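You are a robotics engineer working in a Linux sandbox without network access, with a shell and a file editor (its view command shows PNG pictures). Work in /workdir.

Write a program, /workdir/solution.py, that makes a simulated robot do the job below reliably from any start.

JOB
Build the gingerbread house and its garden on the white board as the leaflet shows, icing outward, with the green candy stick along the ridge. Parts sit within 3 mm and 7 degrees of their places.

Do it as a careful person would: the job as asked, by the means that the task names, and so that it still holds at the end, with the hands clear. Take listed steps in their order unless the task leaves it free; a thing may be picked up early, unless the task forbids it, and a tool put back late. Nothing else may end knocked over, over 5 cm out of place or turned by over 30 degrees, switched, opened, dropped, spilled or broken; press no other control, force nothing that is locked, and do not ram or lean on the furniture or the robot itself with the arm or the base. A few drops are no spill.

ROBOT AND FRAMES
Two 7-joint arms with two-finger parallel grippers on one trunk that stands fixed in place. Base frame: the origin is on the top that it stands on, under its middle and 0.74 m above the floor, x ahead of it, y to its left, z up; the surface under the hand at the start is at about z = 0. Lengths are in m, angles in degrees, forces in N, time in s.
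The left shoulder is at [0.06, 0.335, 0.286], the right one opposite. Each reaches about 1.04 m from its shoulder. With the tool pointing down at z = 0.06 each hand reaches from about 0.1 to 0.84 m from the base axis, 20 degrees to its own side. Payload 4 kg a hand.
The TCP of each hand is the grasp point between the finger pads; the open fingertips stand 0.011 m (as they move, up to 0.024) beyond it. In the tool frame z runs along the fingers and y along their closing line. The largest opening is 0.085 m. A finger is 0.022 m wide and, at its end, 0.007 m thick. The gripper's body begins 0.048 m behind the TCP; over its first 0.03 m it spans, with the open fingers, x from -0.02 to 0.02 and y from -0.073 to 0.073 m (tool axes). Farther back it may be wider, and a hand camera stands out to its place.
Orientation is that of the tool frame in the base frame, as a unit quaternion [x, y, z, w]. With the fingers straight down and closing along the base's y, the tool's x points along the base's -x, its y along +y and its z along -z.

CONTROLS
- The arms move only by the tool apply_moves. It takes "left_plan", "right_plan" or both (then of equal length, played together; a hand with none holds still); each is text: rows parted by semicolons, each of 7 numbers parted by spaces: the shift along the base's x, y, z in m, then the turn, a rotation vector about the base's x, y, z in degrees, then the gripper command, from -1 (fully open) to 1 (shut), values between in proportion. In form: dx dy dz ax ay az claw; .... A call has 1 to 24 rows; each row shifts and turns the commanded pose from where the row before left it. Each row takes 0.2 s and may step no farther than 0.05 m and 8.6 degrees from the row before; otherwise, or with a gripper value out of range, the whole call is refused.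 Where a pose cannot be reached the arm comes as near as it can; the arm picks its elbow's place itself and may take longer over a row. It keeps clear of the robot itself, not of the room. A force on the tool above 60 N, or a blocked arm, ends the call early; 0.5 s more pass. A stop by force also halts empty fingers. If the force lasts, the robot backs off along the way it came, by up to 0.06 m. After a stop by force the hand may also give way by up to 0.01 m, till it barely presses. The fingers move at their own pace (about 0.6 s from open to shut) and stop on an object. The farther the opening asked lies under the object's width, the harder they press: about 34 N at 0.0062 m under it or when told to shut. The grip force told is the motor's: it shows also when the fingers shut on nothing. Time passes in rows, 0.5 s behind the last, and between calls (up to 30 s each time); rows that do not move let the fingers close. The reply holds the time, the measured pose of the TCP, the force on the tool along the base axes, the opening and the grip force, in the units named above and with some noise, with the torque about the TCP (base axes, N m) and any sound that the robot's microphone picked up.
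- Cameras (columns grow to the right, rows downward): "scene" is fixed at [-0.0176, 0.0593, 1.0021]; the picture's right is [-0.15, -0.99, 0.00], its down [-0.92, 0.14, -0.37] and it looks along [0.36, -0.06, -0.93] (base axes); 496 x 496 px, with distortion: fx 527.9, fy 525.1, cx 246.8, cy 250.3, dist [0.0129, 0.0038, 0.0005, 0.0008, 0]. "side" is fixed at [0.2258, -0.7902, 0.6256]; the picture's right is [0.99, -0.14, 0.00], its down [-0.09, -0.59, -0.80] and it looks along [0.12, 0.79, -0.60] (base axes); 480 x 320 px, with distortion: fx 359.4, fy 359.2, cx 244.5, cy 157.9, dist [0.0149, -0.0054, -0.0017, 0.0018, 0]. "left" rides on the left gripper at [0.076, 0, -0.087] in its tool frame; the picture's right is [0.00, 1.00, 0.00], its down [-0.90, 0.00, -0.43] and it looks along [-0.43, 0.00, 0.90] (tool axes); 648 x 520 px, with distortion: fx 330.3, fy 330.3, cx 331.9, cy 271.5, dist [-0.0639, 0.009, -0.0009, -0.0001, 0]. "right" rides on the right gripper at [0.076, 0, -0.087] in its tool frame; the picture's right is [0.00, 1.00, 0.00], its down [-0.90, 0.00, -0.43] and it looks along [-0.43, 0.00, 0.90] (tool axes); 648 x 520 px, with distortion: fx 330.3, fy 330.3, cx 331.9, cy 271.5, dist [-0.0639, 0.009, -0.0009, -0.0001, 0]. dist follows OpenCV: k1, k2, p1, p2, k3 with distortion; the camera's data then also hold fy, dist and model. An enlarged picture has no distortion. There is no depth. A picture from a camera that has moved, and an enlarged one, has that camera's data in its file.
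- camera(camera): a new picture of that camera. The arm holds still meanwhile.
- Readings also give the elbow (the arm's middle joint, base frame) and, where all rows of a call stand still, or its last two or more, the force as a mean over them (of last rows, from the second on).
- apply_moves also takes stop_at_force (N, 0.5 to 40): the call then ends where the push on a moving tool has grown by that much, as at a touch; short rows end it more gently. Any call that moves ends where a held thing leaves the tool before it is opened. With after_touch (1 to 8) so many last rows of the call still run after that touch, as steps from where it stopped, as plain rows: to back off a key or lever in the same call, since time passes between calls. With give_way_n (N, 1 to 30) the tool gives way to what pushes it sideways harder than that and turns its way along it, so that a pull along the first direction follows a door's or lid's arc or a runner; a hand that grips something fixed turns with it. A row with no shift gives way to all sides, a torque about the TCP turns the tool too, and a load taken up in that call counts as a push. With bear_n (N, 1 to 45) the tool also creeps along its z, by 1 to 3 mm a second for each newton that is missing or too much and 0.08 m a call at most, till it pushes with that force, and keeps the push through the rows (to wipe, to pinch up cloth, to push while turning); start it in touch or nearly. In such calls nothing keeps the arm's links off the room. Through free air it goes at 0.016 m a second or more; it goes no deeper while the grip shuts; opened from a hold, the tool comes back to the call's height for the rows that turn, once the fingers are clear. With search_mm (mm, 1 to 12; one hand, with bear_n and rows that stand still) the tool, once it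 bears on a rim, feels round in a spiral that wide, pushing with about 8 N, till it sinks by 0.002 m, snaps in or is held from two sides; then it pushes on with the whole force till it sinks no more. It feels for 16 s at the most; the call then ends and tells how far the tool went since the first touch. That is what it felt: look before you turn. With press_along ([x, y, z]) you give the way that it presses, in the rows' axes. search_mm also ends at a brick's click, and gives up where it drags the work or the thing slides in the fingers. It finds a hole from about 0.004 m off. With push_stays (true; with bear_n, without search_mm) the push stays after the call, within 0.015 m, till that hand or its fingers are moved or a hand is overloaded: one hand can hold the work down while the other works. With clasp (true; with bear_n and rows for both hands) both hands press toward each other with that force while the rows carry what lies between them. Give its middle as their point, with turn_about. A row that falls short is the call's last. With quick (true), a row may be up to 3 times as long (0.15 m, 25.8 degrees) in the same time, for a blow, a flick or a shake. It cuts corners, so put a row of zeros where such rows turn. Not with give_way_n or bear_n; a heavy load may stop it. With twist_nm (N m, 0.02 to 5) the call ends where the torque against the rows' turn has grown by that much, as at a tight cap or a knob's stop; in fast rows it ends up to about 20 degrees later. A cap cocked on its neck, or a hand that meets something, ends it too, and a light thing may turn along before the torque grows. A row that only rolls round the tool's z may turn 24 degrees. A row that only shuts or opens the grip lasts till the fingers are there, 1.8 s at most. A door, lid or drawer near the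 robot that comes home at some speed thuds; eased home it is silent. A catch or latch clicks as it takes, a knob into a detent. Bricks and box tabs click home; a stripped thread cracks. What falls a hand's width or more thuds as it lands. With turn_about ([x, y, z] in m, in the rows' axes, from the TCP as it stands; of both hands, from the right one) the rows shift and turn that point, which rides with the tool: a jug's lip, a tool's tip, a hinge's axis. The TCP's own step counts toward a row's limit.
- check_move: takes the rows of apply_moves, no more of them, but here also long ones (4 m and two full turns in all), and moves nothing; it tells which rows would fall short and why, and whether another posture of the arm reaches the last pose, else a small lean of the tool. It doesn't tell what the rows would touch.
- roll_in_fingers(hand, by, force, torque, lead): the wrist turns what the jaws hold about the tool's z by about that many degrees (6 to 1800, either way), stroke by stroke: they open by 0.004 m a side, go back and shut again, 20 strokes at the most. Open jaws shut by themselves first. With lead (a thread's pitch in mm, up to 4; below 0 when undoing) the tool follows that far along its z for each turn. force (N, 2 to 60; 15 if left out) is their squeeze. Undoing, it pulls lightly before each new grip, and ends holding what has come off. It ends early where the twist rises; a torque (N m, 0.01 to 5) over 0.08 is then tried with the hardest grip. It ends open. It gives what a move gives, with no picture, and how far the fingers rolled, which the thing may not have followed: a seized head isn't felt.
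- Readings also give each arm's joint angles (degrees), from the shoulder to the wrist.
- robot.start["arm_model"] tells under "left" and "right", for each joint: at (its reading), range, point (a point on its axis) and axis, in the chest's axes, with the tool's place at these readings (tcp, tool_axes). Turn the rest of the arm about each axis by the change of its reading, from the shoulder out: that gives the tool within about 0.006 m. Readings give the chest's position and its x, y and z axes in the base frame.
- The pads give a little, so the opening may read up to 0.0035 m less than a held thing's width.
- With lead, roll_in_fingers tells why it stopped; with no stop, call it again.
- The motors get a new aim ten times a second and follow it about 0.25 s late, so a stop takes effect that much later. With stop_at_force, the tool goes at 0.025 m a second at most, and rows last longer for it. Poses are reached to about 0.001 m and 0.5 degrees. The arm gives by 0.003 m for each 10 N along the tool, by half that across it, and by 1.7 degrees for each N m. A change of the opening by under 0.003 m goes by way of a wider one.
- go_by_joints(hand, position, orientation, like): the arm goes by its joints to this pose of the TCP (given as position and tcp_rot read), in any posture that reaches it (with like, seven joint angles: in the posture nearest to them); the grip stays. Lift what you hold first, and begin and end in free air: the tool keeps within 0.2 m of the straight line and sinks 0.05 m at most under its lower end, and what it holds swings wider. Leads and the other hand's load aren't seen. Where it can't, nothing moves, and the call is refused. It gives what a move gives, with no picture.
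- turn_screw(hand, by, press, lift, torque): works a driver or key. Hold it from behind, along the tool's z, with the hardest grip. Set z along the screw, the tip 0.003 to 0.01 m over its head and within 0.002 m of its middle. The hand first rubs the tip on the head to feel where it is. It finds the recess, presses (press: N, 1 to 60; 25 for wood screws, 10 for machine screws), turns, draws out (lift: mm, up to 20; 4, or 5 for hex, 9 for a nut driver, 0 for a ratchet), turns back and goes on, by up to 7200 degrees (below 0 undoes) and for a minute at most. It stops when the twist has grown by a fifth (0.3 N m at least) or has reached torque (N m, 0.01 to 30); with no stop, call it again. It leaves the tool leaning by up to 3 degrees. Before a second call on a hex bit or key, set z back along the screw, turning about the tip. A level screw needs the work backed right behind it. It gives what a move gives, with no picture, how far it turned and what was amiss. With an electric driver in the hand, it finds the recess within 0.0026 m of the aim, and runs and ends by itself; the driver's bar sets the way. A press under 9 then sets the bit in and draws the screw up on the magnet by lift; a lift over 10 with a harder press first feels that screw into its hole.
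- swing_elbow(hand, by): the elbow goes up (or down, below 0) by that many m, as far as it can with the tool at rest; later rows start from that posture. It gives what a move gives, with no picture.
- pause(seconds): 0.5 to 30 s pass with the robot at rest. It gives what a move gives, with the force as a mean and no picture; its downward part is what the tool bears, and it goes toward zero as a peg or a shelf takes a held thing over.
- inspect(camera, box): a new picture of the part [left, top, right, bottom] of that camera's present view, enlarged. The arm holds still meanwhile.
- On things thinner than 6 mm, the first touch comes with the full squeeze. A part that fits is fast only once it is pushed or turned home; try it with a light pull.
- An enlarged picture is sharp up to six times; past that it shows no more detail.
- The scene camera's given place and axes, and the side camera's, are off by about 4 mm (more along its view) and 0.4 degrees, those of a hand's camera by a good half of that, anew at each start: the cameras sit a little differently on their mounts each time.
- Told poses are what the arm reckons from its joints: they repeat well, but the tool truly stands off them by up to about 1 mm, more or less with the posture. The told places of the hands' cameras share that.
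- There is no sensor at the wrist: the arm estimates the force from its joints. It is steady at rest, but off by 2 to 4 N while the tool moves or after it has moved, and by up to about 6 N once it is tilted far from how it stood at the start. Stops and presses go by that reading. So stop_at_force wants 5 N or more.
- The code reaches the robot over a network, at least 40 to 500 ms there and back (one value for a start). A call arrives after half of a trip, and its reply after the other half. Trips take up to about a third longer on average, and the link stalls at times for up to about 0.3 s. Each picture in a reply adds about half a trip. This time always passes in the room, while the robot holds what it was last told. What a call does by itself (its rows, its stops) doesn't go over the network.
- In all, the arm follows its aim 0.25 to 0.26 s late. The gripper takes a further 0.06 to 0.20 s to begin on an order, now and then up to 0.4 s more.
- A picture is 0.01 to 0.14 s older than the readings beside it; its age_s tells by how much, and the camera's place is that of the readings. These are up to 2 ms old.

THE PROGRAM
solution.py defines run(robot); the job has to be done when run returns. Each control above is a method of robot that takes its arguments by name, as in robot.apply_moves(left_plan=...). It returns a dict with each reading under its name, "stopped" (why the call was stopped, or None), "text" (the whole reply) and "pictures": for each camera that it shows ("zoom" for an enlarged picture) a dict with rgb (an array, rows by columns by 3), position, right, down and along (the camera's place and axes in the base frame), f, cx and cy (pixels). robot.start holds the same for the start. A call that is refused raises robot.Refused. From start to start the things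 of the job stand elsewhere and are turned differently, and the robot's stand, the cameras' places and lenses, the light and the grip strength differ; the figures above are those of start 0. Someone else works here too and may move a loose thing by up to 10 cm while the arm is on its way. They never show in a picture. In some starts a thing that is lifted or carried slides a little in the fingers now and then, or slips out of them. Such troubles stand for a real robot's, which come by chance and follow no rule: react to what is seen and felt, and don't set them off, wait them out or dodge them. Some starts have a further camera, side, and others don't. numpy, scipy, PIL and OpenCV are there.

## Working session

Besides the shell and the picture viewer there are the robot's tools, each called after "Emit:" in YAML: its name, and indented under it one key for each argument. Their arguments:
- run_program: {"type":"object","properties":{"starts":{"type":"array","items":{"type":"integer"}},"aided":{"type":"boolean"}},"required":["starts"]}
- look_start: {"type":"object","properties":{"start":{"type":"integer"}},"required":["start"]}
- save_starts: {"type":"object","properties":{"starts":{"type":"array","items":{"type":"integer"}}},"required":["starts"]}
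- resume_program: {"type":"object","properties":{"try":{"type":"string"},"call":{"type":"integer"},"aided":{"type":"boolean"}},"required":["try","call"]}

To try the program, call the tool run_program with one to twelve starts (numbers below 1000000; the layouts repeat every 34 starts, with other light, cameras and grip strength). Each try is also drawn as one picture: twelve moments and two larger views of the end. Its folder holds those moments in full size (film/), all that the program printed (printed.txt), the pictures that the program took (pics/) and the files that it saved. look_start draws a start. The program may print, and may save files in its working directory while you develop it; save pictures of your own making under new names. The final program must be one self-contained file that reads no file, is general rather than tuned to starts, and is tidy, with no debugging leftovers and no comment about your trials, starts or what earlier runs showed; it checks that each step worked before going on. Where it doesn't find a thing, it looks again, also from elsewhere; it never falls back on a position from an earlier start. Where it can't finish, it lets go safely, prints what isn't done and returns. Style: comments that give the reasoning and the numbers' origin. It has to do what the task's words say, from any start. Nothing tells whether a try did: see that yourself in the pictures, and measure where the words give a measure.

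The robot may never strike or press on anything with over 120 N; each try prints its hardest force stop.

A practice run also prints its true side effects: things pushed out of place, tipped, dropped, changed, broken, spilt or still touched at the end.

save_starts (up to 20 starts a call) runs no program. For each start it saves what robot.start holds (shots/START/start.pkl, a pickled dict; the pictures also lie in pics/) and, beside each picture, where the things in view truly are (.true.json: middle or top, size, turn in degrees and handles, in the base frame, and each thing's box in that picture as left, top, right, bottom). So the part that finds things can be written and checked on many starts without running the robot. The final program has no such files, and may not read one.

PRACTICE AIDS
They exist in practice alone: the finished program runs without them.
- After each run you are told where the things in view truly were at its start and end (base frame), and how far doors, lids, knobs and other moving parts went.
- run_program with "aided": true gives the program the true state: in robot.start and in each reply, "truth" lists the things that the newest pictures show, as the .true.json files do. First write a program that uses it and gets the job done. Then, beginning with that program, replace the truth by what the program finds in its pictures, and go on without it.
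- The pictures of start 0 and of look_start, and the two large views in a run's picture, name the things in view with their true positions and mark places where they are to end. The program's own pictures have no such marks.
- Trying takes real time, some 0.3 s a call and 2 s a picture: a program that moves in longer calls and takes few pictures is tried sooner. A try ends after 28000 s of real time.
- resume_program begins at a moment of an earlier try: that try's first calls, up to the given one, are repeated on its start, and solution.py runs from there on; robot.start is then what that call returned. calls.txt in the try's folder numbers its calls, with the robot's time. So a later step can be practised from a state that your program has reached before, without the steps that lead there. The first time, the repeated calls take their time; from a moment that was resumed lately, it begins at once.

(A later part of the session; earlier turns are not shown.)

```bash
cd /workdir; wc -l src/*.py; cat src/k_job.py
```

```text
    88 src/a_math.py
   225 src/b_shapes.py
    82 src/c_kin.py
   246 src/d_vision.py
   113 src/e_room.py
   180 src/f_search.py
   166 src/g_kit.py
   441 src/h_plan.py
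   228 src/i_hands.py
   310 src/j_survey.py
   370 src/k_job.py
  2449 total
# ---------------------------------------------------------------- the job

def faces_camera(part):
    """Whether this is a plate that is held across, by its side edges, so that the hand's camera sees its face."""
    sight = unit(apply(part.local, part.shape.middle) - HAND_CAMERA[:3, 3])
    return part.kind not in LYING and abs(part.local[1, 0]) > 0.7 and abs(sight @ part.local[:3, 1]) > 0.25


def sidesteps(part, seat):
    """Where a part is tried in turn, off its aim in its own axes. The chamfers catch it from about 1.5 mm away."""
    if part.kind in LYING:
        rings = arc(0, 0, 2.2, 0, 600, 6) + arc(0, 0, 4.2, 0, 1296, 10) if seat.depth > 10 else []
        return [(0, 0, 0)] + [(x, y, 0) for x, y in rings]
    if part.kind == "roof" and seat.base == "board":
        return [(0, 0, 0), (0, 0, 1.5), (0, 0, -1.5), (1.2, 0, 0), (-1.2, 0, 0), (0, 0, 3)]
    return [(0, y, 0) for y in (0, 0.9, -0.9, 1.8, -1.8)]


class Job(Survey):

    def take(self, part, stop):
        """Grips the part where it stands or lies, or in the other hand, and frees it."""
        arm, grasp, holder = stop.arm, stop.grasp, part.base if part.base in self.room.arms else None
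        if not holder:
            part.put(stop.T, part.base)
        self.travel(arm, stop.before, grasp.opening(True))
        view = self.look(arm)
        if part.base and not holder:
            self.locate(part.base, view, bare=not any(part.seat in seats for seats in STEPS))
        seated = part.seat and part.base and (part.kind in LYING or any(near(part.local, T, 1.5, 3) for T in part.seat.poses))
        least = 0.25 if seated else 0.55  # gingerbread hardly stands out from a rack's wood
        if self.refit([view], slotted(part) if seated else adrift(part, 2, 1) if holder else resting(part, 2, 1), least, FINE if seated else COARSE) < least:
            if not holder:
                part.lose()
            raise Failed("it isn't where it was")
        target = part.T @ grasp.T
        if not near(arm.T @ shift(z=BACK), target, 12, 12):
            raise Failed("it lies differently than it seemed from afar")
        stopped = (self.slide(arm, target @ shift(z=8 - BACK), target @ shift(z=-6), pace=5, stop_at_force=10)
                   or self.slide(arm, target, pace=3, stop_at_force=10))
        print(" at", step(arm.T, target).round(1))
        if not near(arm.T, target, 3, 2.5):
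            self.back_off(arm)
            raise Failed(f"the fingers didn't get there: {stopped}")
        if not self.grip(arm, part, grasp):
            closed = arm.width
            self.fingers(arm, grasp.opening(True))
            self.back_off(arm)
            raise Failed(f"the fingers closed to {closed:.1f} mm")

        # The pads square the part and centre it.
        out, error = self.room.way_out(part.seat), step(inv(grasp.T), inv(arm.T) @ part.T)
        part.local, part.base, part.seat = moved(inv(grasp.T), error * (1, 0, 1, 0, 1, 0)), arm, None
        arm.load, arm.held_width, arm.held_grip = part, arm.width, arm.grip
        part.done, part.slid, part.false_alarms = False, not seated, 0
        if holder:
            holder.load = None
            self.fingers(holder, holder.held_width + 8)
            self.back_off(holder)
        elif self.slide(arm, shift(*out) @ arm.T, pace=5, stop_at_force=20):
            arm.load = None
            part.lose()
            self.fingers(arm, grasp.opening(False))
            self.back_off(arm)
            raise Failed("it doesn't come free")

    def slide_of(self, arm, view):
        """Measures how far a plate that faces the hand's camera has slid along its height, and takes that into account.

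        The view errs by up to 1.5 mm and 2.5 degrees, and doesn't tell the plate's distance.
        """
        part, before, tries = arm.load, arm.load.local, []
        for slide in (0, 5, -5, 10, -10):
            part.local = before @ shift(z=slide)
            support, length = self.fit([view], [(part, part.local @ shift(z=18), (0.2, 0.02, 3, 3, 0.5, 1))], FINE).of[part]
            tries.append((support, part.local) if length > 50 else (0.85 * (slide == 0), before))  # the house may hide it
            if tries[-1][0] > 0.94:
                break
        support, found = max(tries, key=lambda item: item[0])
        _, _, slide, lean, _, _ = step(np.eye(4), inv(before) @ found)
        part.slid = support < 0.8 - 0.15 * part.false_alarms
        part.local = before if part.slid else found if abs(lean) > 3 else before @ shift(z=slide * (abs(slide) > 2))
        print(" slide", round(support, 2), round(length), step(np.eye(4), inv(before) @ found).round(1))
        return np.inf if part.slid else apart(before, part.local)[0]

    def still_held(self, arm, view, allowed):
        """Whether the hand's own camera shows the part in the fingers as expected, within allowed mm.

        Mostly it sees the part edge on, or from above; that tells of a slide, but doesn't measure it.
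        """
        part, before, candy = arm.load, arm.load.local, arm.load.kind in LYING
        if faces_camera(part):
            return self.slide_of(arm, view) < np.inf
        support, length = self.fit([view], [gripped(part, 1, 2.5 if candy else 1)], FINE).of[part]
        pads = shift(z=15)
        distance, angle = apart(pads, part.local @ inv(before) @ pads)
        allowed += candy + part.false_alarms
        part.local = before
        part.slid = length > 20 and (support < 0.6 - 0.2 * part.false_alarms or distance > allowed
                                     or angle > allowed * (4 if candy or arm.held_width > 20 else 1.3))
        print(" held", round(support, 2), round(length), round(distance, 1), round(angle, 1), part.slid)
        return not part.slid

    def measure_load(self, arm):
        """Holds the part up to the scene camera, which measures it from the side against a finger."""
        part, before = arm.load, arm.load.local
        for q in self.room.showings(arm, self.scene)[:30:10]:
            self.travel(arm, q)
            own = self.look(arm)
            side = self.closer(self.scene, apply(part.T, part.shape.middle), part.shape.radius + 35)
            side.arm, side.tool, side.width = arm, arm.T, arm.width
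            fingers = self.fit([side], [], COARSE, [side], (5, 5, 3, 0.05, 0.05, 0.2)).support()
            print("  fingers", np.round(fingers, 2))
            for _ in range(2):
                self.refit([side, own], gripped(part, 5, 8), 0, COARSE[:3])
            if fingers[0] > 0.6 and self.refit([side, own], gripped(part, 1, 1), 0, FINE, shaky=[side],
                                               sigma=(1, 1, 2, 0, 0, 0.2)) > 0.75:
                middle = shift(*part.shape.middle)
                part.slid, part.false_alarms = False, (part.false_alarms + 1) * near(before @ middle, part.local @ middle, 1.5, 3)
                print(" measured", step(before @ shift(*part.shape.middle), part.local @ shift(*part.shape.middle)).round(1))
                return
            part.local = before
        raise Failed("it can't be made out in the fingers")

    def aim(self, part, stop, height=0.0, aside=(0, 0, 0)):
        """The tool's pose that holds the part this high over its seat, and aside of it in the part's own axes."""
        over = self.room.frame(stop.seat) @ shift(*-height * stop.seat.way) @ stop.release
        return over @ stop.place @ shift(*aside) @ inv(part.local)

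    def shortfall(self, part, stop):
        """How far the part has still to go into its seat; a roof is measured at its holes."""
        point = vec(0, 0, 36.7 * (part.kind == "roof"))
        way = self.room.frame(stop.seat)[:3, :3] @ stop.seat.way
        return (apply(self.aim(part, stop) @ part.local, point) - apply(part.T, point)) @ way

    def line_up(self, part, stop, aside):
        """Brings the part to 2 mm before its seat. The arm stops up to 1 mm off; each step takes out what the last one left."""
        way = self.room.frame(stop.seat)[:3, :3] @ stop.seat.way
        for height in (9, 5.5, 2, 4, 2):
            target = self.aim(part, stop, stop.seat.depth + height, aside)
            if self.slide(stop.arm, target, pace=3, stop_at_force=7) or not near(stop.arm.T, target, 3, 2.5):
                print("  early stop", height)
                return False
            miss = step(part.T, target @ part.local)[:3]
            if height == 2 and np.linalg.norm(np.cross(miss, way)) < 0.5:
                break
        print("  line", np.round(aside, 1), miss.round(1))
        return True

    def push(self, part, stop, aside):
        """Lowers the part from there, and tells whether it went home.

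        Gingerbread is held so lightly that it slides in the fingers when it meets a rim, and the hand goes on.
        """
        arm, seat = stop.arm, stop.seat
        enough = max(seat.depth - 9, 3) if part.kind in LYING else 3  # from this near, it drops home when it is let go
        if faces_camera(part):
            # The fingers are close to the foot here, so it must not slide far: a first push only tries the slot.
            guided = seat.depth - stop.release[2, 3]
            enough = guided - 3.5
            self.slide(arm, self.aim(part, stop, guided - 5.5, aside), pace=2.5, stop_at_force=7)
            if self.slide_of(arm, self.look(arm)) > 2 and self.shortfall(part, stop) > enough:
                return False
        self.slide(arm, self.aim(part, stop, -1, aside), pace=2.5 if seat.depth < 30 else 4, stop_at_force=7)
        view, short = self.look(arm), self.shortfall(part, stop)
        print(" in", round(short, 1), step(arm.T, self.aim(part, stop)).round(1))
        if part.kind == "roof" and seat.base == "board":
            # A roof that lies on the lugs only rocks between the pads; the view tells its gap to 0.6 mm.
            held = part.local
            self.locate(self.room.things["board"], view)
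            support = self.refit([view], (part, pose(held[:3, :3], (0, 0, 15)), (1, 0.3, 1, 2, 1, 1)), 0)
            short, part.local = self.shortfall(part, stop), held
            print("  gap", round(short, 1))
            return support > 0.6 and short < 1.5
        return self.still_held(arm, view, 3.5) and self.shortfall(part, stop) < enough

    def insert(self, part, stop, view):
        """Puts the part into its seat; after a miss it is tried a little to the side. Tells whether it is fully home."""
        arm, seat, asides = stop.arm, stop.seat, sidesteps(part, stop.seat)
        fingers, fixed = Solids(gripper_boxes(arm.width + 4)), Solids(self.room.furniture())
        for _ in asides:
            if not self.still_held(arm, view, 1.6):
                raise Failed("it has slid in the fingers")
            aside = asides[part.misses % len(asides)]
            gap, gap_aside = (fingers.gaps(self.aim(part, stop, 0, a) @ fingers.T, fixed)[0] for a in ((0, 0, 0), aside))
            if gap < -1.5 or not near(arm.T, self.aim(part, stop, seat.depth + HOVER), 30, 25):
                raise Failed("it has shifted too far in the fingers")
            if gap_aside > min(gap - 1, 2.5):
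                if self.line_up(part, stop, aside) and self.push(part, stop, aside):
                    return True
                # Halfway down a cross slot it can't fall any more, and mostly drops home once it is let go.
                if seat.depth > 50 and self.shortfall(part, stop) < 35:
                    return False
                way = self.room.frame(seat)[:3, :3] @ seat.way
                self.slide(arm, shift(*way * (self.shortfall(part, stop) - seat.depth - HOVER)) @ arm.T, pace=5)
                view = self.look(arm)
                # Seen edge on, the slide of an upright plate can't be ruled out.
                part.slid = not faces_camera(part) and (part.slid or part.kind not in LYING and part.kind != "roof")
            part.misses += 1
            if part.slid:
                break
        raise Failed("it didn't go in")

    def leave(self, part, stop):
        arm, seat, base = stop.arm, stop.seat, self.room.things.get(stop.seat.base)
        self.travel(arm, stop.before)
        view = self.look(arm)
        if base:
            self.locate(base, view, bare=stop.place[2, 3] <= 0 and seat.depth < 30)
        home = self.insert(part, stop, view)
        arm.load, part.local, part.base, part.seat, part.slid, part.misses = None, stop.place, base, seat, False, 0
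        self.fingers(arm, stop.grasp.opening(False))
        self.back_off(arm)
        self.verify(part, self.look(arm), home)

    def verify(self, part, view, went_home):
        """Makes sure that a part which was let go sits in its seat; from further sides, while that isn't clear."""
        place, base, middle = part.local, part.base, shift(*part.shape.middle)
        views = [self.align(view, base) if base else view]

        def sits():
            """The job allows 3 mm and 7 degrees. Sideways the seat holds the part; there, more is an error of sight."""
            error = step(place @ middle, part.local @ middle)
            free = place[:3, 2] if part.kind == "stick" else part.seat.way
            print(" verify", len(views), error.round(1))
            return abs(error[:3] @ free) < 2.4 and np.linalg.norm(error[:3]) < 3.8 and np.linalg.norm(error[3:]) < 6

        least = 0.8 if base is self.room.things["board"] else 0.3  # gingerbread hardly stands out from a rack's wood
        if not (base and went_home and self.refit(views, slotted(part), least) > least and sits()):
            for _ in range(2):
                part.local, normal, last = place, part.T[:3, 0 if part.kind == "stick" else 1], views[-1].T[:3, 2]
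                view = self.visit(self.room.arms, outline_points(part), 210, OBLIQUE + (0, 15, 30), without=[part],
                                  liking=lambda sight: (0.5 + 0.5 * np.abs(sight @ normal)) * (1 - (sight @ last).clip(0) ** 4))
                views.append(self.align(view, base) if base else view)
                tries = []
                for height in (0, 10, 30):
                    part.local = shift(*-part.seat.way * height) @ place
                    tries.append((self.refit(views, adrift(part, 3, 4), 0, COARSE if tries else FINE), part.local))
                    if tries[-1][0] > 0.9:
                        break
                support, part.local = max(tries, key=lambda item: item[0])
                if support > 0.8:
                    break
            if support < 0.6:
                part.local = place
                part.lose()
                raise Failed("it isn't where it was let go")
        if sits():
            part.done = any(part.seat in seats for seats in STEPS)
            if part.kind not in LYING:
                part.local = place

    def install(self, seat, parts):
        """Fills the seat with one of the parts. After any trouble, it plans anew from what is then known."""
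        room, surprised = self.room, False
        parts = [part for part in parts if not part.done]
        for _ in range(14):
            stop = None
            try:
                for arm in room.arms:
                    if arm.load and arm.load.slid:
                        self.measure_load(arm)
                if surprised or all(part.lost for part in parts):
                    self.look_over()
                if all(part.lost for part in parts):
                    self.find(parts[0])
                    parts[0].done = parts[0].seat is seat and any(near(parts[0].local, T, 2.4, 6) for T in seat.poses)
                    if parts[0].done:
                        return True
                cost, part, stops = room.choose([part for part in parts if not part.lost], seat)
                print("plan", seat.name, round(cost, 1), [(s.task, s.arm.name, s.seat and s.seat.name) for s in stops][1:],
                      stops[0].grasp.width, stops[0].grasp.T[:3, 2].round(2), apply(stops[0].grasp.T, vec(0, 0, 24)).round())
                parts, surprised = [part], False
                for stop in stops:
                    if stop.task == "take":
                        self.take(part, stop)
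                    elif stop.task == "offer":
                        self.travel(stop.arm, stop.before)
                    elif stop.task == "leave":
                        self.leave(part, stop)
                    if stop.task == "leave" or part.slid:
                        break
                if part.done:
                    return True
            except Failed as trouble:
                print(f"!! {seat.name}: {trouble}")
                if isinstance(trouble, NoWay) and surprised:
                    return False
                surprised = not parts[0].slid
                if stop and surprised and not parts[0].lost:
                    room.setbacks.append((stop.arm, stop.T @ stop.grasp.T))
        return False

    def review(self):
        """Looks at the whole board from two sides; later steps could have disturbed what was built before."""
        board, parts = self.room.things["board"], [part for part in self.room.parts if part.done]
        points, seen = np.array([apply(p.T, p.shape.middle) for p in parts]), {}
        for side in (1, -1):
            best = board.T[:3, :3] @ unit(vec(0.5 * side, 0.6, -1))
            view = self.visit(self.room.arms, points, 280, (-15, 0, 15, 30, 45, 60), without=parts,
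                              liking=lambda sight: (sight @ best).clip(0) ** 3)
            self.locate(board, view)
            fit = self.fit([view], [standing(board, 0.5)], FINE[2:])
            for part in parts:
                share, length = fit.of[part]
                if length > 30 and share >= seen.get(part, (0, None))[0]:
                    seen[part] = share, view
            print("review", [(p.kind[:6], round(fit.of[p][0], 2), round(fit.of[p][1])) for p in parts])
        for part, (share, view) in seen.items():
            if share < 0.5:
                part.done = False
                self.verify(part, view, True)

    def put_down(self, arm):
        """Leaves what the arm holds where it is safe: in an opening of a rack, or just over a free spot of the table."""
        room, part = self.room, arm.load
        held = [Grasp(inv(part.local), arm.held_width, 0)]
        seats = [seat for seat in room.spare_seats(part) if seat.base not in ("board", None)]
        for spot in room.free_spots(part):
            poses = [T @ pose(part.T[:3, :3], (0, 0, 0)) @ shift(*-part.shape.middle) for T in spun(spot, 8)]
            seats.append(Seat("the table", part.kind, [shift(z=-apply(T, part.shape.corners)[:, 2].min()) @ T for T in poses],
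                              0, releases=[shift(z=2), shift(z=15)], base=None))
        for seat in seats:
            for _, (stop,) in sorted(room.placings(part, seat, seat.poses, held), key=lambda plan: plan[0])[:2]:
                try:
                    self.leave(part, stop)
                except Failed as trouble:
                    print(f"putting the {part.kind} down: {trouble}")
                if not arm.load:
                    return

    def open_seats(self):
        filled = [part.seat for part in self.room.parts if part.done]
        return [left for seats in STEPS for left in [[seat for seat in seats if seat not in filled]] if left]

    def build(self):
        """Takes the leaflet's steps in their order; a step that fails ends the job, since later ones rest on it."""
        for _ in range(2):
            for seats in self.open_seats():
                for seat, parts in self.room.order(seats):
                    if not self.install(seat, parts):
                        return
            try:
                self.review()
            except Failed as trouble:
                print(f"checking the house: {trouble}")
            if not self.open_seats():
                return

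    def clear(self):
        """Empties the hands and takes them away."""
        for arm in sorted(self.room.arms, key=lambda arm: arm.T[2, 3]):
            try:
                if arm.load:
                    self.put_down(arm)
                self.park(arm)
            except Failed as trouble:
                print(f"clearing the {arm.name} hand: {trouble}")


def run(robot):
    job = Job(robot)
    try:
        job.survey()
        job.build()
    except Failed as trouble:
        print(f"stopped: {trouble}")
    job.clear()
    left = [seat.name for seats in job.open_seats() for seat in seats]
    print("not done: " + ", ".join(left) if left else "the house and its garden are built")
```

```bash
cd /workdir; cat src/g_kit.py; cat src/b_shapes.py
```

```text
# ---------------------------------------------------------------- where the parts go, and how they can be held

class Seat:
    """A place for a part on a base (None: the table): its poses there (more than one if it is symmetric),
    for how many mm it is guided on its way in, and that way. releases tell how far off its place it may
    be let go, to settle by its own weight; the first is the best."""

    def __init__(self, name, kind, poses, depth, way=(0, 0, -1), releases=(np.eye(4),), base="board"):
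        self.name, self.kind, self.poses, self.depth = name, kind, poses, depth
        self.way, self.releases, self.base = vec(*way), releases, base


def spun(T, count):
    return [T @ turn(z=360 * k / count) for k in range(count)]


HOUSE = shift(-25, 25)  # the middle of the house on the board
HOLE_DEPTH = 15
HOVER = 22  # a part is lined up this far before the point where its seat begins to guide it
HALF_IN = (np.eye(4), shift(z=5))  # a plate that is half way in its slot drops home by itself


def roof_seat(name, yaw):
    # The lugs are centred 54 mm down the slope, and the holes 36.7 mm over the roof's lower edge.
    slope = HOUSE @ turn(z=yaw) @ SLOPE
    lying = pose(vec((0, 0, -1), (1, 0, 0), (0, -1, 0)), (54 + 36.7, 0, PLATE))
    # Once the other roof is on, the lower finger has to stay above that one. The roof is then let go resting on
    # the gables' eaves, 79.2 mm down the slope, with its upper edge raised and the lugs half way in its holes.
    raised = slope @ shift(79.2 - 0.6) @ turn(y=12.5) @ shift(-79.2) @ inv(slope)
    return Seat(name, "roof", [slope @ lying], 10, -slope[:3, 2], (np.eye(4), raised))


# The stick lies in the groove between the roofs' upper edges, where there is no room for the fingers.
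RIDGE = [HOUSE @ flat(0, 0, yaw, 111.5) @ turn(y=-90) @ shift(z=-65) for yaw in (90, -90)]

# The leaflet's steps in their order, in the board's frame; the front of the house looks along -y.
STEPS = [
    [Seat("left wall", "wall", [flat(-65, 25, -90)], 10), Seat("right wall", "wall", [flat(15, 25, 90)], 10)],
    [Seat("window gable", "window gable", [flat(-25, 70, 180)], 59),
     Seat("door gable", "door gable", [flat(-25, -20, 0)], 59)],
    [Seat("door", "door", [flat(-25, -30, 0)], 10, releases=HALF_IN)],
    [Seat("tabbed tree half", "tabbed tree", spun(shift(85, 35), 2), 10)],
    [Seat("pointed tree half", "pointed tree", spun(flat(85, 35, 90), 2), 62)],
    [roof_seat("left roof", 180), roof_seat("right roof", 0)],
    [Seat("candy stick", "stick", RIDGE, 2, releases=[shift(z=4.5)])],
    [Seat("left fence", "fence", spun(shift(-79, -82), 2), 10),
     Seat("right fence", "fence", spun(shift(29, -82), 2), 10)],
    [Seat("left cane", "cane", [flat(-55, -58, 180, -HOLE_DEPTH)], HOLE_DEPTH),
     Seat("right cane", "cane", [flat(5, -58, 0, -HOLE_DEPTH)], HOLE_DEPTH),
     Seat("lollipop", "lollipop", spun(shift(95, -60, -HOLE_DEPTH), 12), HOLE_DEPTH)],
]

ROUND = ("stick", "lollipop")  # their turn about their own axis means nothing
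# How the candy lies on a level surface; the lollipop rests on its head and the end of its stick.
LYING = {"stick": [shift(65, 0, 5.5) @ turn(y=-90)], "lollipop": [shift(40, 0, 2.5) @ turn(y=-81)],
         "cane": [shift(50, 0, 4) @ turn(y=-90) @ turn(z=roll) for roll in (90, -90)]}
FLAT = [shift(z=PLATE) @ turn(x=angle) for angle in (90, -90)]  # and a plate


def rack_seat(rack, kind, T):
    return Seat(f"its place in the {rack}", kind, [T], 18 if kind in LYING else 11, base=rack)


def openings_for(kind):
    """The slots and holes in which a part of this kind can stand."""
    corners, seats = SHAPES[kind].corners, []
    bottom = corners[:, 2].min()
    foot = np.abs(corners[corners[:, 2] < bottom + 5, 0]).max()
    for base in SLOTS:
        if kind in LYING:
            depth = HOLE_DEPTH if base == "board" else 18
            seats += [Seat(f"a hole of the {base}", kind, spun(shift(x, y, -depth), 8), depth, base=base)
                      for x, y, radius in HOLES[base] if 0 < radius - foot < 1]
        else:
            seats += [Seat(f"a slot of the {base}", kind, spun(flat(x, y, yaw, 0 if bottom < -5 else -11), 2), 11,
                           releases=HALF_IN, base=base) for x, y, yaw, half in SLOTS[base] if half > foot]
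    return seats


class Grasp:
    """The tool's pose in a part's frame, the part's width there, and how much less it is liked than the best."""

    def __init__(self, T, width, cost):
        self.T, self.width, self.cost = T, width, cost

    def opening(self, picking):
        return min(self.width + (6 if not picking else 20 if self.width > 31 else 11), 85)


def grasps(middle, closing, angle, width, cost, beyond=10):
    """Fingers closing along the part's x or y, leaning by angle from its z, with their tips this far
    beyond middle. The camera can be on either side."""
    lean = turn(y=angle) if closing == "y" else turn(x=angle) @ turn(z=90)
    T = shift(*middle) @ lean @ DOWN @ shift(z=beyond - finger_tip(width))
    return [Grasp(T @ turn(z=yaw), width, cost) for yaw in (0, 180)]


def fan(middle, closing, angles, width, cost=0.0, beyond=10):
    """Upright is best: the arm reaches that most easily, and the pads then square the part's weight."""
    return [g for a in angles for g in grasps(middle, closing, a, width, cost + abs(a) / 50, beyond)]


def fallen(z, width):
    """Grasps across a plate that lies flat, at this height of it; the fingers end 1 or 2.2 mm over the ground."""
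    found = []
    for angle, side, gap in itertools.product((45, 60, 90), (1, -1), (1, 2.2)):
        c, s = np.cos(np.radians(angle)), np.sin(np.radians(angle))
        found += grasps((0, 0, z - 14 * c), "x", angle * side, width, 1.5 + gap, (PLATE - gap - 8.5 * c) / s)
    return found


def kit_grasps():
    leans, thick = (0, 15, -15, 30, -30, 45, -45, 60, -60), 2 * PLATE
    gables = fan((0, 0, 85), "y", leans, thick)
    for side in (1, -1):
        gables += fan((15 * side, 0, 72), "y", (30 * side, 45 * side, 60 * side), thick, 0.2)
    # No finger fits between the door and its gable, so the door goes in held by its two side edges.
    doors = fan((0, 0, 33), "y", leans, thick) + fan((0, 0, 22), "x", (0, -15, -30, -45), 32, 0.5, 4)
    for angle, z in ((15, 7), (17, 7), (22, 8), (30, 10)):
        # The pads' nearest corners end 2.2 mm before the gable, which hides the door from a camera on its side.
        before, over = grasps((0, 4.5 - 11 * np.cos(np.radians(angle)), z), "x", angle, 32, angle / 50, 0)
        over.cost += 2
        doors += [before, over]
    # The fingers must not reach the roofs beside the stick: their lowest corner is 5 mm under its axis.
    sticks = []
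    for angle in (35, 45, 55, 70, 90):
        c, s = np.cos(np.radians(angle)), np.sin(np.radians(angle))
        sticks += grasps((0, 0, 78), "y", angle, 11, abs(angle - 50) / 40, (5 - 11 * c) / s)
    # A lollipop's thin stick gets the full squeeze, which can crack it, so the head is taken where there is room.
    # The fingers stay 1.5 mm over the table that it lies on.
    lollipops = []
    for angle, twist in itertools.product((30, 45, 60, 75, 90, 105, 120, 135), (0, 35, -35)):
        lollipops += [Grasp(shift(z=67) @ turn(x=twist) @ g.T, 26, 1.5 + abs(twist) / 70)
                      for g in grasps((0, 0, 0), "y", angle, 26, 0, 5)]
    for angle, z, beyond in ((45, 31, 1), (52, 35, 2), (60, 38, 3), (68, 40, 4.5), (80, 41, 6), (120, 35, 6), (150, 20, 6)):
        lollipops += grasps((0, 0, z), "y", angle, 5, 4 + abs(angle - 60) / 30, beyond)
    # The roof leaves no room for a finger behind a cane, so it goes in held across its hook. The pads then
    # reach only 6 mm past its middle, which keeps them 8 mm from the roof.
    canes = fan((10, 0, 70), "y", leans, 8) + fan((0, 0, 33), "y", (-60, -80), 8, 0, 3)
    for side in (1, -1):
        for angle, beyond in ((5, 8), (10, 8), (20, 8), (30, 7), (45, 6)):
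            middle = apply(shift(11, 0, 63.5) @ turn(x=angle * side), vec(0, -5 * side, 0))
            canes += grasps(middle, "x", angle * side, 30.4, 0.3 + angle / 50, beyond)
        # These leave 1.2 mm between the fingers and a table that the cane lies on.
        canes += [g for angle, beyond in ((45, -4.8), (60, -1.7), (90, 2.8))
                  for g in grasps((11, 0, 63), "x", angle * side, 30.4, 1.8, beyond)]
    return {
        # Off its middle, a wall leaves room for the knuckles beside the peak of the gable behind it.
        # One that has fallen is spanned from its tab to its top, and then passed to the other hand.
        "wall": ([g for x in (0, 26, -26) for g in fan((x, 0, 49), "y", leans, thick, abs(x) / 80)]
                 + [Grasp(shift(-10 * side, 0, 24.5) @ turn(y=90) @ g.T, 69, g.cost) for side in (1, -1) for g in fallen(0, 69)[-8:]]),
        "door gable": gables, "window gable": gables, "door": doors + fallen(18, 32),
        "roof": fan((0, 0, 76), "y", leans + (24, -24), thick),
        "stick": sticks, "lollipop": lollipops,
        # Off its middle, a fence leaves room for the fingers' links beside the roof.
        "fence": ([g for x, z in ((0, 22), (14, 26), (-14, 26)) for g in fan((x, 0, z), "y", leans, thick, abs(x) / 40)]
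                  + fan((0, 0, 22), "x", (0, 20, -20, 35, -35), 56, 1.8, 8) + fallen(13, 56)),
        "tabbed tree": fan((0, 0, 48), "y", leans, thick) + fallen(25, 49.4),
        # The fingers come down onto the other half, which is 62 mm high.
        "pointed tree": (fan((0, 0, 64), "y", (0,), thick, 0, 0) + fan((0, 0, 65.5), "y", (15, -15), thick, 0.2, 0)
                         + fan((0, 0, 67.5), "y", (30, -30), thick, 0.4, 0) + fallen(25, 49.4)),
        "cane": canes,
    }


GRASPS = kit_grasps()
# ---------------------------------------------------------------- the kit
# All sizes were measured in close pictures of the parts. A plate's frame has x along it, z up from the
# line that it rests on, and its iced face looking along -y.

COLOURS = {"table": [(88, 112, 86)], "board": [(195, 190, 180)], "wood": [(170, 128, 72)], "ginger": [(130, 76, 38)],
           "white": [(195, 195, 190), (125, 120, 112)], "yellow": [(205, 160, 25)], "paper": [(190, 178, 155)],
           "red": [(145, 28, 28)], "dark": [(40, 40, 40)], "pad": [(100, 98, 98)],
           "red candy": [(175, 135, 130), (135, 40, 35), (195, 180, 170)], "green candy": [(195, 195, 190), (45, 110, 55)],
           "room": [(60, 50, 45), (190, 190, 190), (70, 80, 120)]}
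MATERIALS = list(COLOURS)
PLATE = 3.3  # half of a plate's thickness


class Shape:
    """Flat faces for drawing, with their edges for fitting, and boxes for keeping clear of it."""

    def __init__(self):
        self.faces, self.boxes, self.marks = [], [], []

    def prism(self, loops, half, material, T=np.eye(4)):
        """An outline in x and z (anticlockwise; holes after it, clockwise), this thick along y."""
        near, far = ([apply(T, np.insert(np.array(loop, float), 1, y, 1)) for loop in loops] for y in (-half, half))
        self.faces += [(near, material), ([loop[::-1] for loop in far], material)]
        for a, b in zip(near, far):
            self.faces += [([np.array([a[k], a[k - 1], b[k - 1], b[k]])], material) for k in range(len(a))]
        return self

    def block(self, low, high, material, T=np.eye(4)):
        loop = [(low[0], low[2]), (high[0], low[2]), (high[0], high[2]), (low[0], high[2])]
        return self.prism([loop], (high[1] - low[1]) / 2, material, T @ shift(y=(high[1] + low[1]) / 2))

    def tube(self, path, radii, material, T=np.eye(4), sides=14):
        """A round body along a path in x and z."""
        path = np.insert(np.array(path, float), 1, 0, 1)
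        across = np.cross(vec(0, 1, 0), unit(np.gradient(path, axis=0)))
        angles = np.linspace(0, 2 * np.pi, sides, endpoint=False)[:, None]
        rings = [apply(T, p + r * (np.cos(angles) * u + np.sin(angles) * vec(0, 1, 0)))
                 for p, u, r in zip(path, across, np.broadcast_to(radii, len(path)))]
        return self.loft(rings, material)

    def loft(self, rings, material):
        """A skin over a row of rings, which run anticlockwise as seen from the last one."""
        self.faces += [([rings[0][::-1]], material), ([rings[-1]], material)]
        for a, b in zip(rings, rings[1:]):
            self.faces += [([np.array([a[k - 1], a[k], b[k], b[k - 1]])], material) for k in range(len(a))]
        return self

    def box(self, low, high, T=np.eye(4)):
        self.boxes.append((T @ shift(*np.add(low, high) / 2), np.subtract(high, low) / 2))
        return self

    def slabs(self, *spans):
        """Boxes of a plate's thickness, each given as half width, bottom and top."""
        for half, bottom, top in spans:
            self.box((-half, -PLATE, bottom), (half, PLATE, top))
        return self

    def scaled(self, factors):
        shape = Shape()
        shape.faces = [([loop * factors for loop in loops], material) for loops, material in self.faces]
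        shape.boxes = self.boxes
        return shape.finish()

    def finish(self):
        self.normals = np.array([unit(np.cross(f[0], np.roll(f[0], -1, 0)).sum(0)) for f, _ in self.faces])
        self.offsets = np.array([n @ f[0][0] for n, (f, _) in zip(self.normals, self.faces)])
        self.materials = np.array([MATERIALS.index(m) for _, m in self.faces])
        found = {}
        for i, (loops, _) in enumerate(self.faces):
            for loop in loops:
                for a, b in zip(loop, np.roll(loop, -1, 0)):
                    found.setdefault(frozenset((tuple(a.round(3)), tuple(b.round(3)))), []).append((a, b, i))
        pairs = [e for e in found.values() if len(e) == 2]
        self.edges = np.array([e[0][:2] for e in pairs])
        self.edge_faces = np.array([(e[0][2], e[1][2]) for e in pairs])
        self.sharp = (self.normals[self.edge_faces[:, 0]] * self.normals[self.edge_faces[:, 1]]).sum(1) < 0.6
        self.corners = np.unique(self.edges.reshape(-1, 3), axis=0)
        self.middle = (self.corners.min(0) + self.corners.max(0)) / 2
        self.radius = np.linalg.norm(self.corners - self.middle, axis=1).max()
        return self


def mirrored(half):
    """The whole outline from its right half, given from the bottom up."""
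    left = [(-x, z) for x, z in half[::-1] if x > 0]
    return list(half) + left


def arc(x, z, radius, start, end, count):
    angles = np.radians(np.linspace(start, end, count))
    return list(zip(x + radius * np.cos(angles), z + radius * np.sin(angles)))


def rounded(x, z, radius, middle=0.0):
    """A rectangle of these half sizes with round corners."""
    return mirrored(arc(x - radius, middle - z + radius, radius, -90, 0, 4)
                    + arc(x - radius, middle + z - radius, radius, 0, 90, 4))


def tab(half):
    return [(half - 1.5, -10), (half, -8), (half, 0)]


APEX = 105.5  # the gables' peak over the board; their slopes fall at 45 degrees
SLOPE = shift(z=APEX) @ turn(y=45)  # x down the right-hand slope, z out of it


def gable(doorway):
    lug = apply(SLOPE, vec((61, 0, 0), (61, 0, 7.5), (59.5, 0, 10), (48.5, 0, 10), (47, 0, 7.5), (47, 0, 0)))
    half = [(35, 0), (36.2, 2.5), (36.2, 29.5), (43.8, 29.5), (43.8, 2.5), (45, 0), (56, 0), (56, APEX - 56)]
    half = doorway + half + [(x, z) for x, _, z in lug] + [(0, APEX)]
    shape = Shape().prism([mirrored(half)], PLATE, "ginger").slabs((56, 0, APEX - 56))
    shape.box((0, -PLATE, -66), (66, PLATE, 0), SLOPE)
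    for side in (np.eye(4), turn(z=180)):
        shape.box((60, -PLATE, -30), (79, PLATE, 0), side @ SLOPE).box((47, -PLATE, 0), (61, PLATE, 10), side @ SLOPE)
    return shape.finish()


def kit():
    boughs = [(31, 0), (31, 4), (19, 24.2), (24.7, 24.2), (14, 45), (18.7, 45)]
    wall = tab(25) + [(60, 0), (60, 59), (50, 59), (48.8, 56.5), (48.8, 29.5), (41.2, 29.5), (41.2, 56.5), (40, 59)]
    fence = tab(18) + [(28, 0), (28, 26), (21, 34), (14, 26), (7, 34), (0, 26)]
    tabbed = tab(15) + boughs + [(9.6, 62), (5, 62), (3.8, 59.5), (3.8, 31)]
    pointed = [(3.8, 31), (3.8, 2.5), (5, 0)] + boughs + [(0, 80)]
    lug_holes = [[(x - 4.2, 29), (x - 4.2, 44.4), (x + 4.2, 44.4), (x + 4.2, 29)] for x in (-45, 45)]
    hook = [(11 - x, z) for x, z in arc(0, 65.5, 11, 0, 185, 9)] + [(21.7, 62), (21.5, 60)]
    ball = np.radians(np.linspace(11, 172, 11))
    return {
        "wall": Shape().prism([mirrored(wall)], PLATE, "ginger").slabs((60, 0, 59), (25, -10, 0)).finish(),
        "door gable": gable(arc(0, 28, 13, 84, 0, 6) + [(13, 0)]),
        "window gable": gable([]),
        "roof": Shape().prism([rounded(68, 45, 3, 45)] + lug_holes, PLATE, "ginger").slabs((68, 0, 90)).finish(),
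        "door": Shape().prism([mirrored(tab(11) + [(16, 0)] + arc(0, 30, 16, 0, 82, 6))], PLATE, "ginger")
                       .prism([mirrored([(13.1, 2)] + arc(0, 30, 13.1, 0, 82, 6))], 0.1, "red", shift(y=-PLATE - 0.1))
                       .slabs((16, 0, 38), (11, -10, 46)).finish(),
        "fence": Shape().prism([mirrored(fence)], PLATE, "ginger").slabs((28, 0, 34), (18, -10, 0)).finish(),
        "tabbed tree": Shape().prism([mirrored(tabbed)], PLATE, "ginger")
                              .slabs((15, -10, 0), (31, 0, 14), (25, 14, 34), (19, 34, 53), (14, 53, 62)).finish(),
        "pointed tree": Shape().prism([mirrored(pointed)], PLATE, "ginger")
                               .slabs((31, 0, 14), (25, 14, 34), (19, 34, 53), (14, 53, 66), (7, 66, 80)).finish(),
        # The round parts stand on their origin. A cane's hook points along x.
        "cane": Shape().tube([(0, 0), (0, 63.5)] + hook, [4, 4] + [4.2] * 10 + [3.2], "red candy")
                       .box((-4, -4, 0), (4, 4, 70)).box((-4, -4, 59), (26.2, 4, 81)).finish(),
        "stick": Shape().tube([(0, 0), (0, 130)], 5.5, "green candy").box((-5.5, -5.5, 0), (5.5, 5.5, 130)).finish(),
        "lollipop": Shape().tube([(0, 0), (0, 54.8)], 2.5, "white")
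                           .tube([(0, z) for z in 67 - 12.5 * np.cos(ball)], 12.5 * np.sin(ball), "yellow")
                           .box((-2.5, -2.5, 0), (2.5, 2.5, 55)).box((-12, -12, 55), (12, 12, 79)).finish(),
    }


# The openings in the board and the racks. Slots: middle, yaw and half length. Holes: middle and radius.
SLOTS = {"board": [(-65, 25, 90, 25.6), (15, 25, 90, 25.6), (85, 35, 0, 15.6), (-25, -30, 0, 11.6),
                   (-79, -82, 0, 18.6), (29, -82, 0, 18.6)],
         "large rack": [(0, 46 * k - 115, 0, half) for k, half in enumerate((25.6, 25.6, 56.6, 56.6, 68.6, 68.6))],
         "small rack": [(-30, 46 * k - 115, 0, half) for k, half in enumerate((11.6, 18.6, 18.6, 15.6, 31.6))]}
HOLES = {"board": [(-55, -58, 4.4), (5, -58, 4.4), (95, -60, 3)], "large rack": [],
         "small rack": [(45, -110, 3), (45, -50, 4.4), (45, 10, 4.4), (45, 70, 6)]}
REST_HEIGHT = {"board": 20, "large rack": 22, "small rack": 22, "leaflet": 0}


def slab(kind, half_x, half_y, radius, fillet, material):
    """The board or a rack, with its corners and edges rounded; its origin is the middle of its top."""
    height = REST_HEIGHT[kind]
    profile = arc(-fillet, fillet - height, fillet, -90, 0, 4) + arc(-fillet, -fillet, fillet, 0, 90, 4)
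    shape = Shape().loft([np.insert(rounded(half_x + out, half_y + out, radius + out), 2, z, 1) for out, z in profile], material)
    # The openings look dark from the foot of their 1.2 mm chamfer on.
    shape.marks = [apply(flat(x, y, yaw, -1.2), vec((-1, -1, 0), (1, -1, 0), (1, 1, 0), (-1, 1, 0)) * (half, 3.8, 0))
                   for x, y, yaw, half in SLOTS[kind]]
    shape.marks += [np.insert(np.array(arc(x, y, r, 0, 330, 12)), 2, -1.2, 1) for x, y, r in HOLES[kind]]
    return shape.box((-half_x, -half_y, -height), (half_x, half_y, 0)).finish()


SHAPES = kit()
SHAPES["board"] = slab("board", 130, 100, 5, 2, "board")
SHAPES["large rack"] = slab("large rack", 80, 135, 4, 1, "wood")
SHAPES["small rack"] = slab("small rack", 75, 135, 4, 1, "wood")
# The leaflet is A3 and leans back by 30 degrees on a stand; its origin is the middle of its lower edge.
SHAPES["leaflet"] = (Shape().block((-210, 0, 0), (210, 4, 297), "paper", turn(x=-30))
                     .box((-210, 0, 0), (210, 6, 297), turn(x=-30)).box((-210, 140, 0), (210, 200, 240))
                     .box((-210, 70, 0), (210, 140, 120)).finish())

# Where the kit's parts stand in the racks: in a row 46 mm apart, on their shoulders or 11 mm deep.
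RACK_PLACES = {
    "large rack": [("wall", shift(0, -115)), ("wall", shift(0, -69)),
                   ("door gable", shift(0, -23, -11)), ("window gable", shift(0, 23, -11)),
                   ("roof", shift(0, 69, -11)), ("roof", shift(0, 115, -11))],
    "small rack": [("door", shift(-30, -115)), ("fence", shift(-30, -69)), ("fence", shift(-30, -23)),
                   ("tabbed tree", shift(-30, 23)), ("pointed tree", shift(-30, 69, -11)),
                   ("cane", flat(45, -50, 90, -18) @ turn(y=2.5)), ("cane", flat(45, 10, 90, -18) @ turn(y=2.5)),
                   ("stick", shift(45, 70, -18))],
}


def finger_tip(width):
    """How far the fingertips stand beyond the TCP: each finger swings on a link 57.1 mm long."""
    return np.sqrt(57.1 ** 2 - (width / 2 - 5) ** 2) - 32.5


def finger_links(width):
    """The inner and the outer link of the finger on the +y side: a frame with z along it, length and half width."""
    inner, tip = width / 2, finger_tip(width)
    elbow = (np.interp(width, (0, 25, 85), (55, 58, 61)), np.interp(width, (0, 25, 85), (-60, -66, -85)))
    for a, b, half in (((inner + 8.2, tip - 43), (13.2, -75), 19), ((inner + 25, tip - 49), elbow, 7.5)):
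        y, z = np.subtract(b, a)
        yield shift(0, *a) @ turn(x=np.degrees(np.arctan2(-y, z))), np.hypot(y, z), half


def finger_pads(width):
    shape, tip = Shape(), finger_tip(width)
    outline = mirrored([(11, tip - 37.5)] + arc(6, tip - 5, 5, 0, 90, 4))
    for side in (1, -1):
        shape.prism([outline], 0.5, "dark", shift(y=side * (width / 2 + 0.5)))
        shape.prism([outline], 2.8, "pad", shift(y=side * (width / 2 + 3.81)))
    return shape.finish()


def finger_bodies(width):
    """What else of the gripper its own camera sees; drawn a little large, since it only hides things."""
    shape, inner, tip = Shape(), width / 2, finger_tip(width)
    for side in (np.eye(4), turn(z=180)):
        shape.block((-8, inner + 6.5, tip - 45), (8, inner + 14, tip - 6), "dark", side)
        shape.block((-8, inner + 6.5, tip - 56), (8, inner + 31, tip - 38), "dark", side)
        for frame, length, half in finger_links(width):
            shape.block((-half, -7, -6), (half, 7, length + 6), "dark", side @ frame)
    return shape.block((-14, -25, -70), (14, 25, -45), "dark").finish()
```

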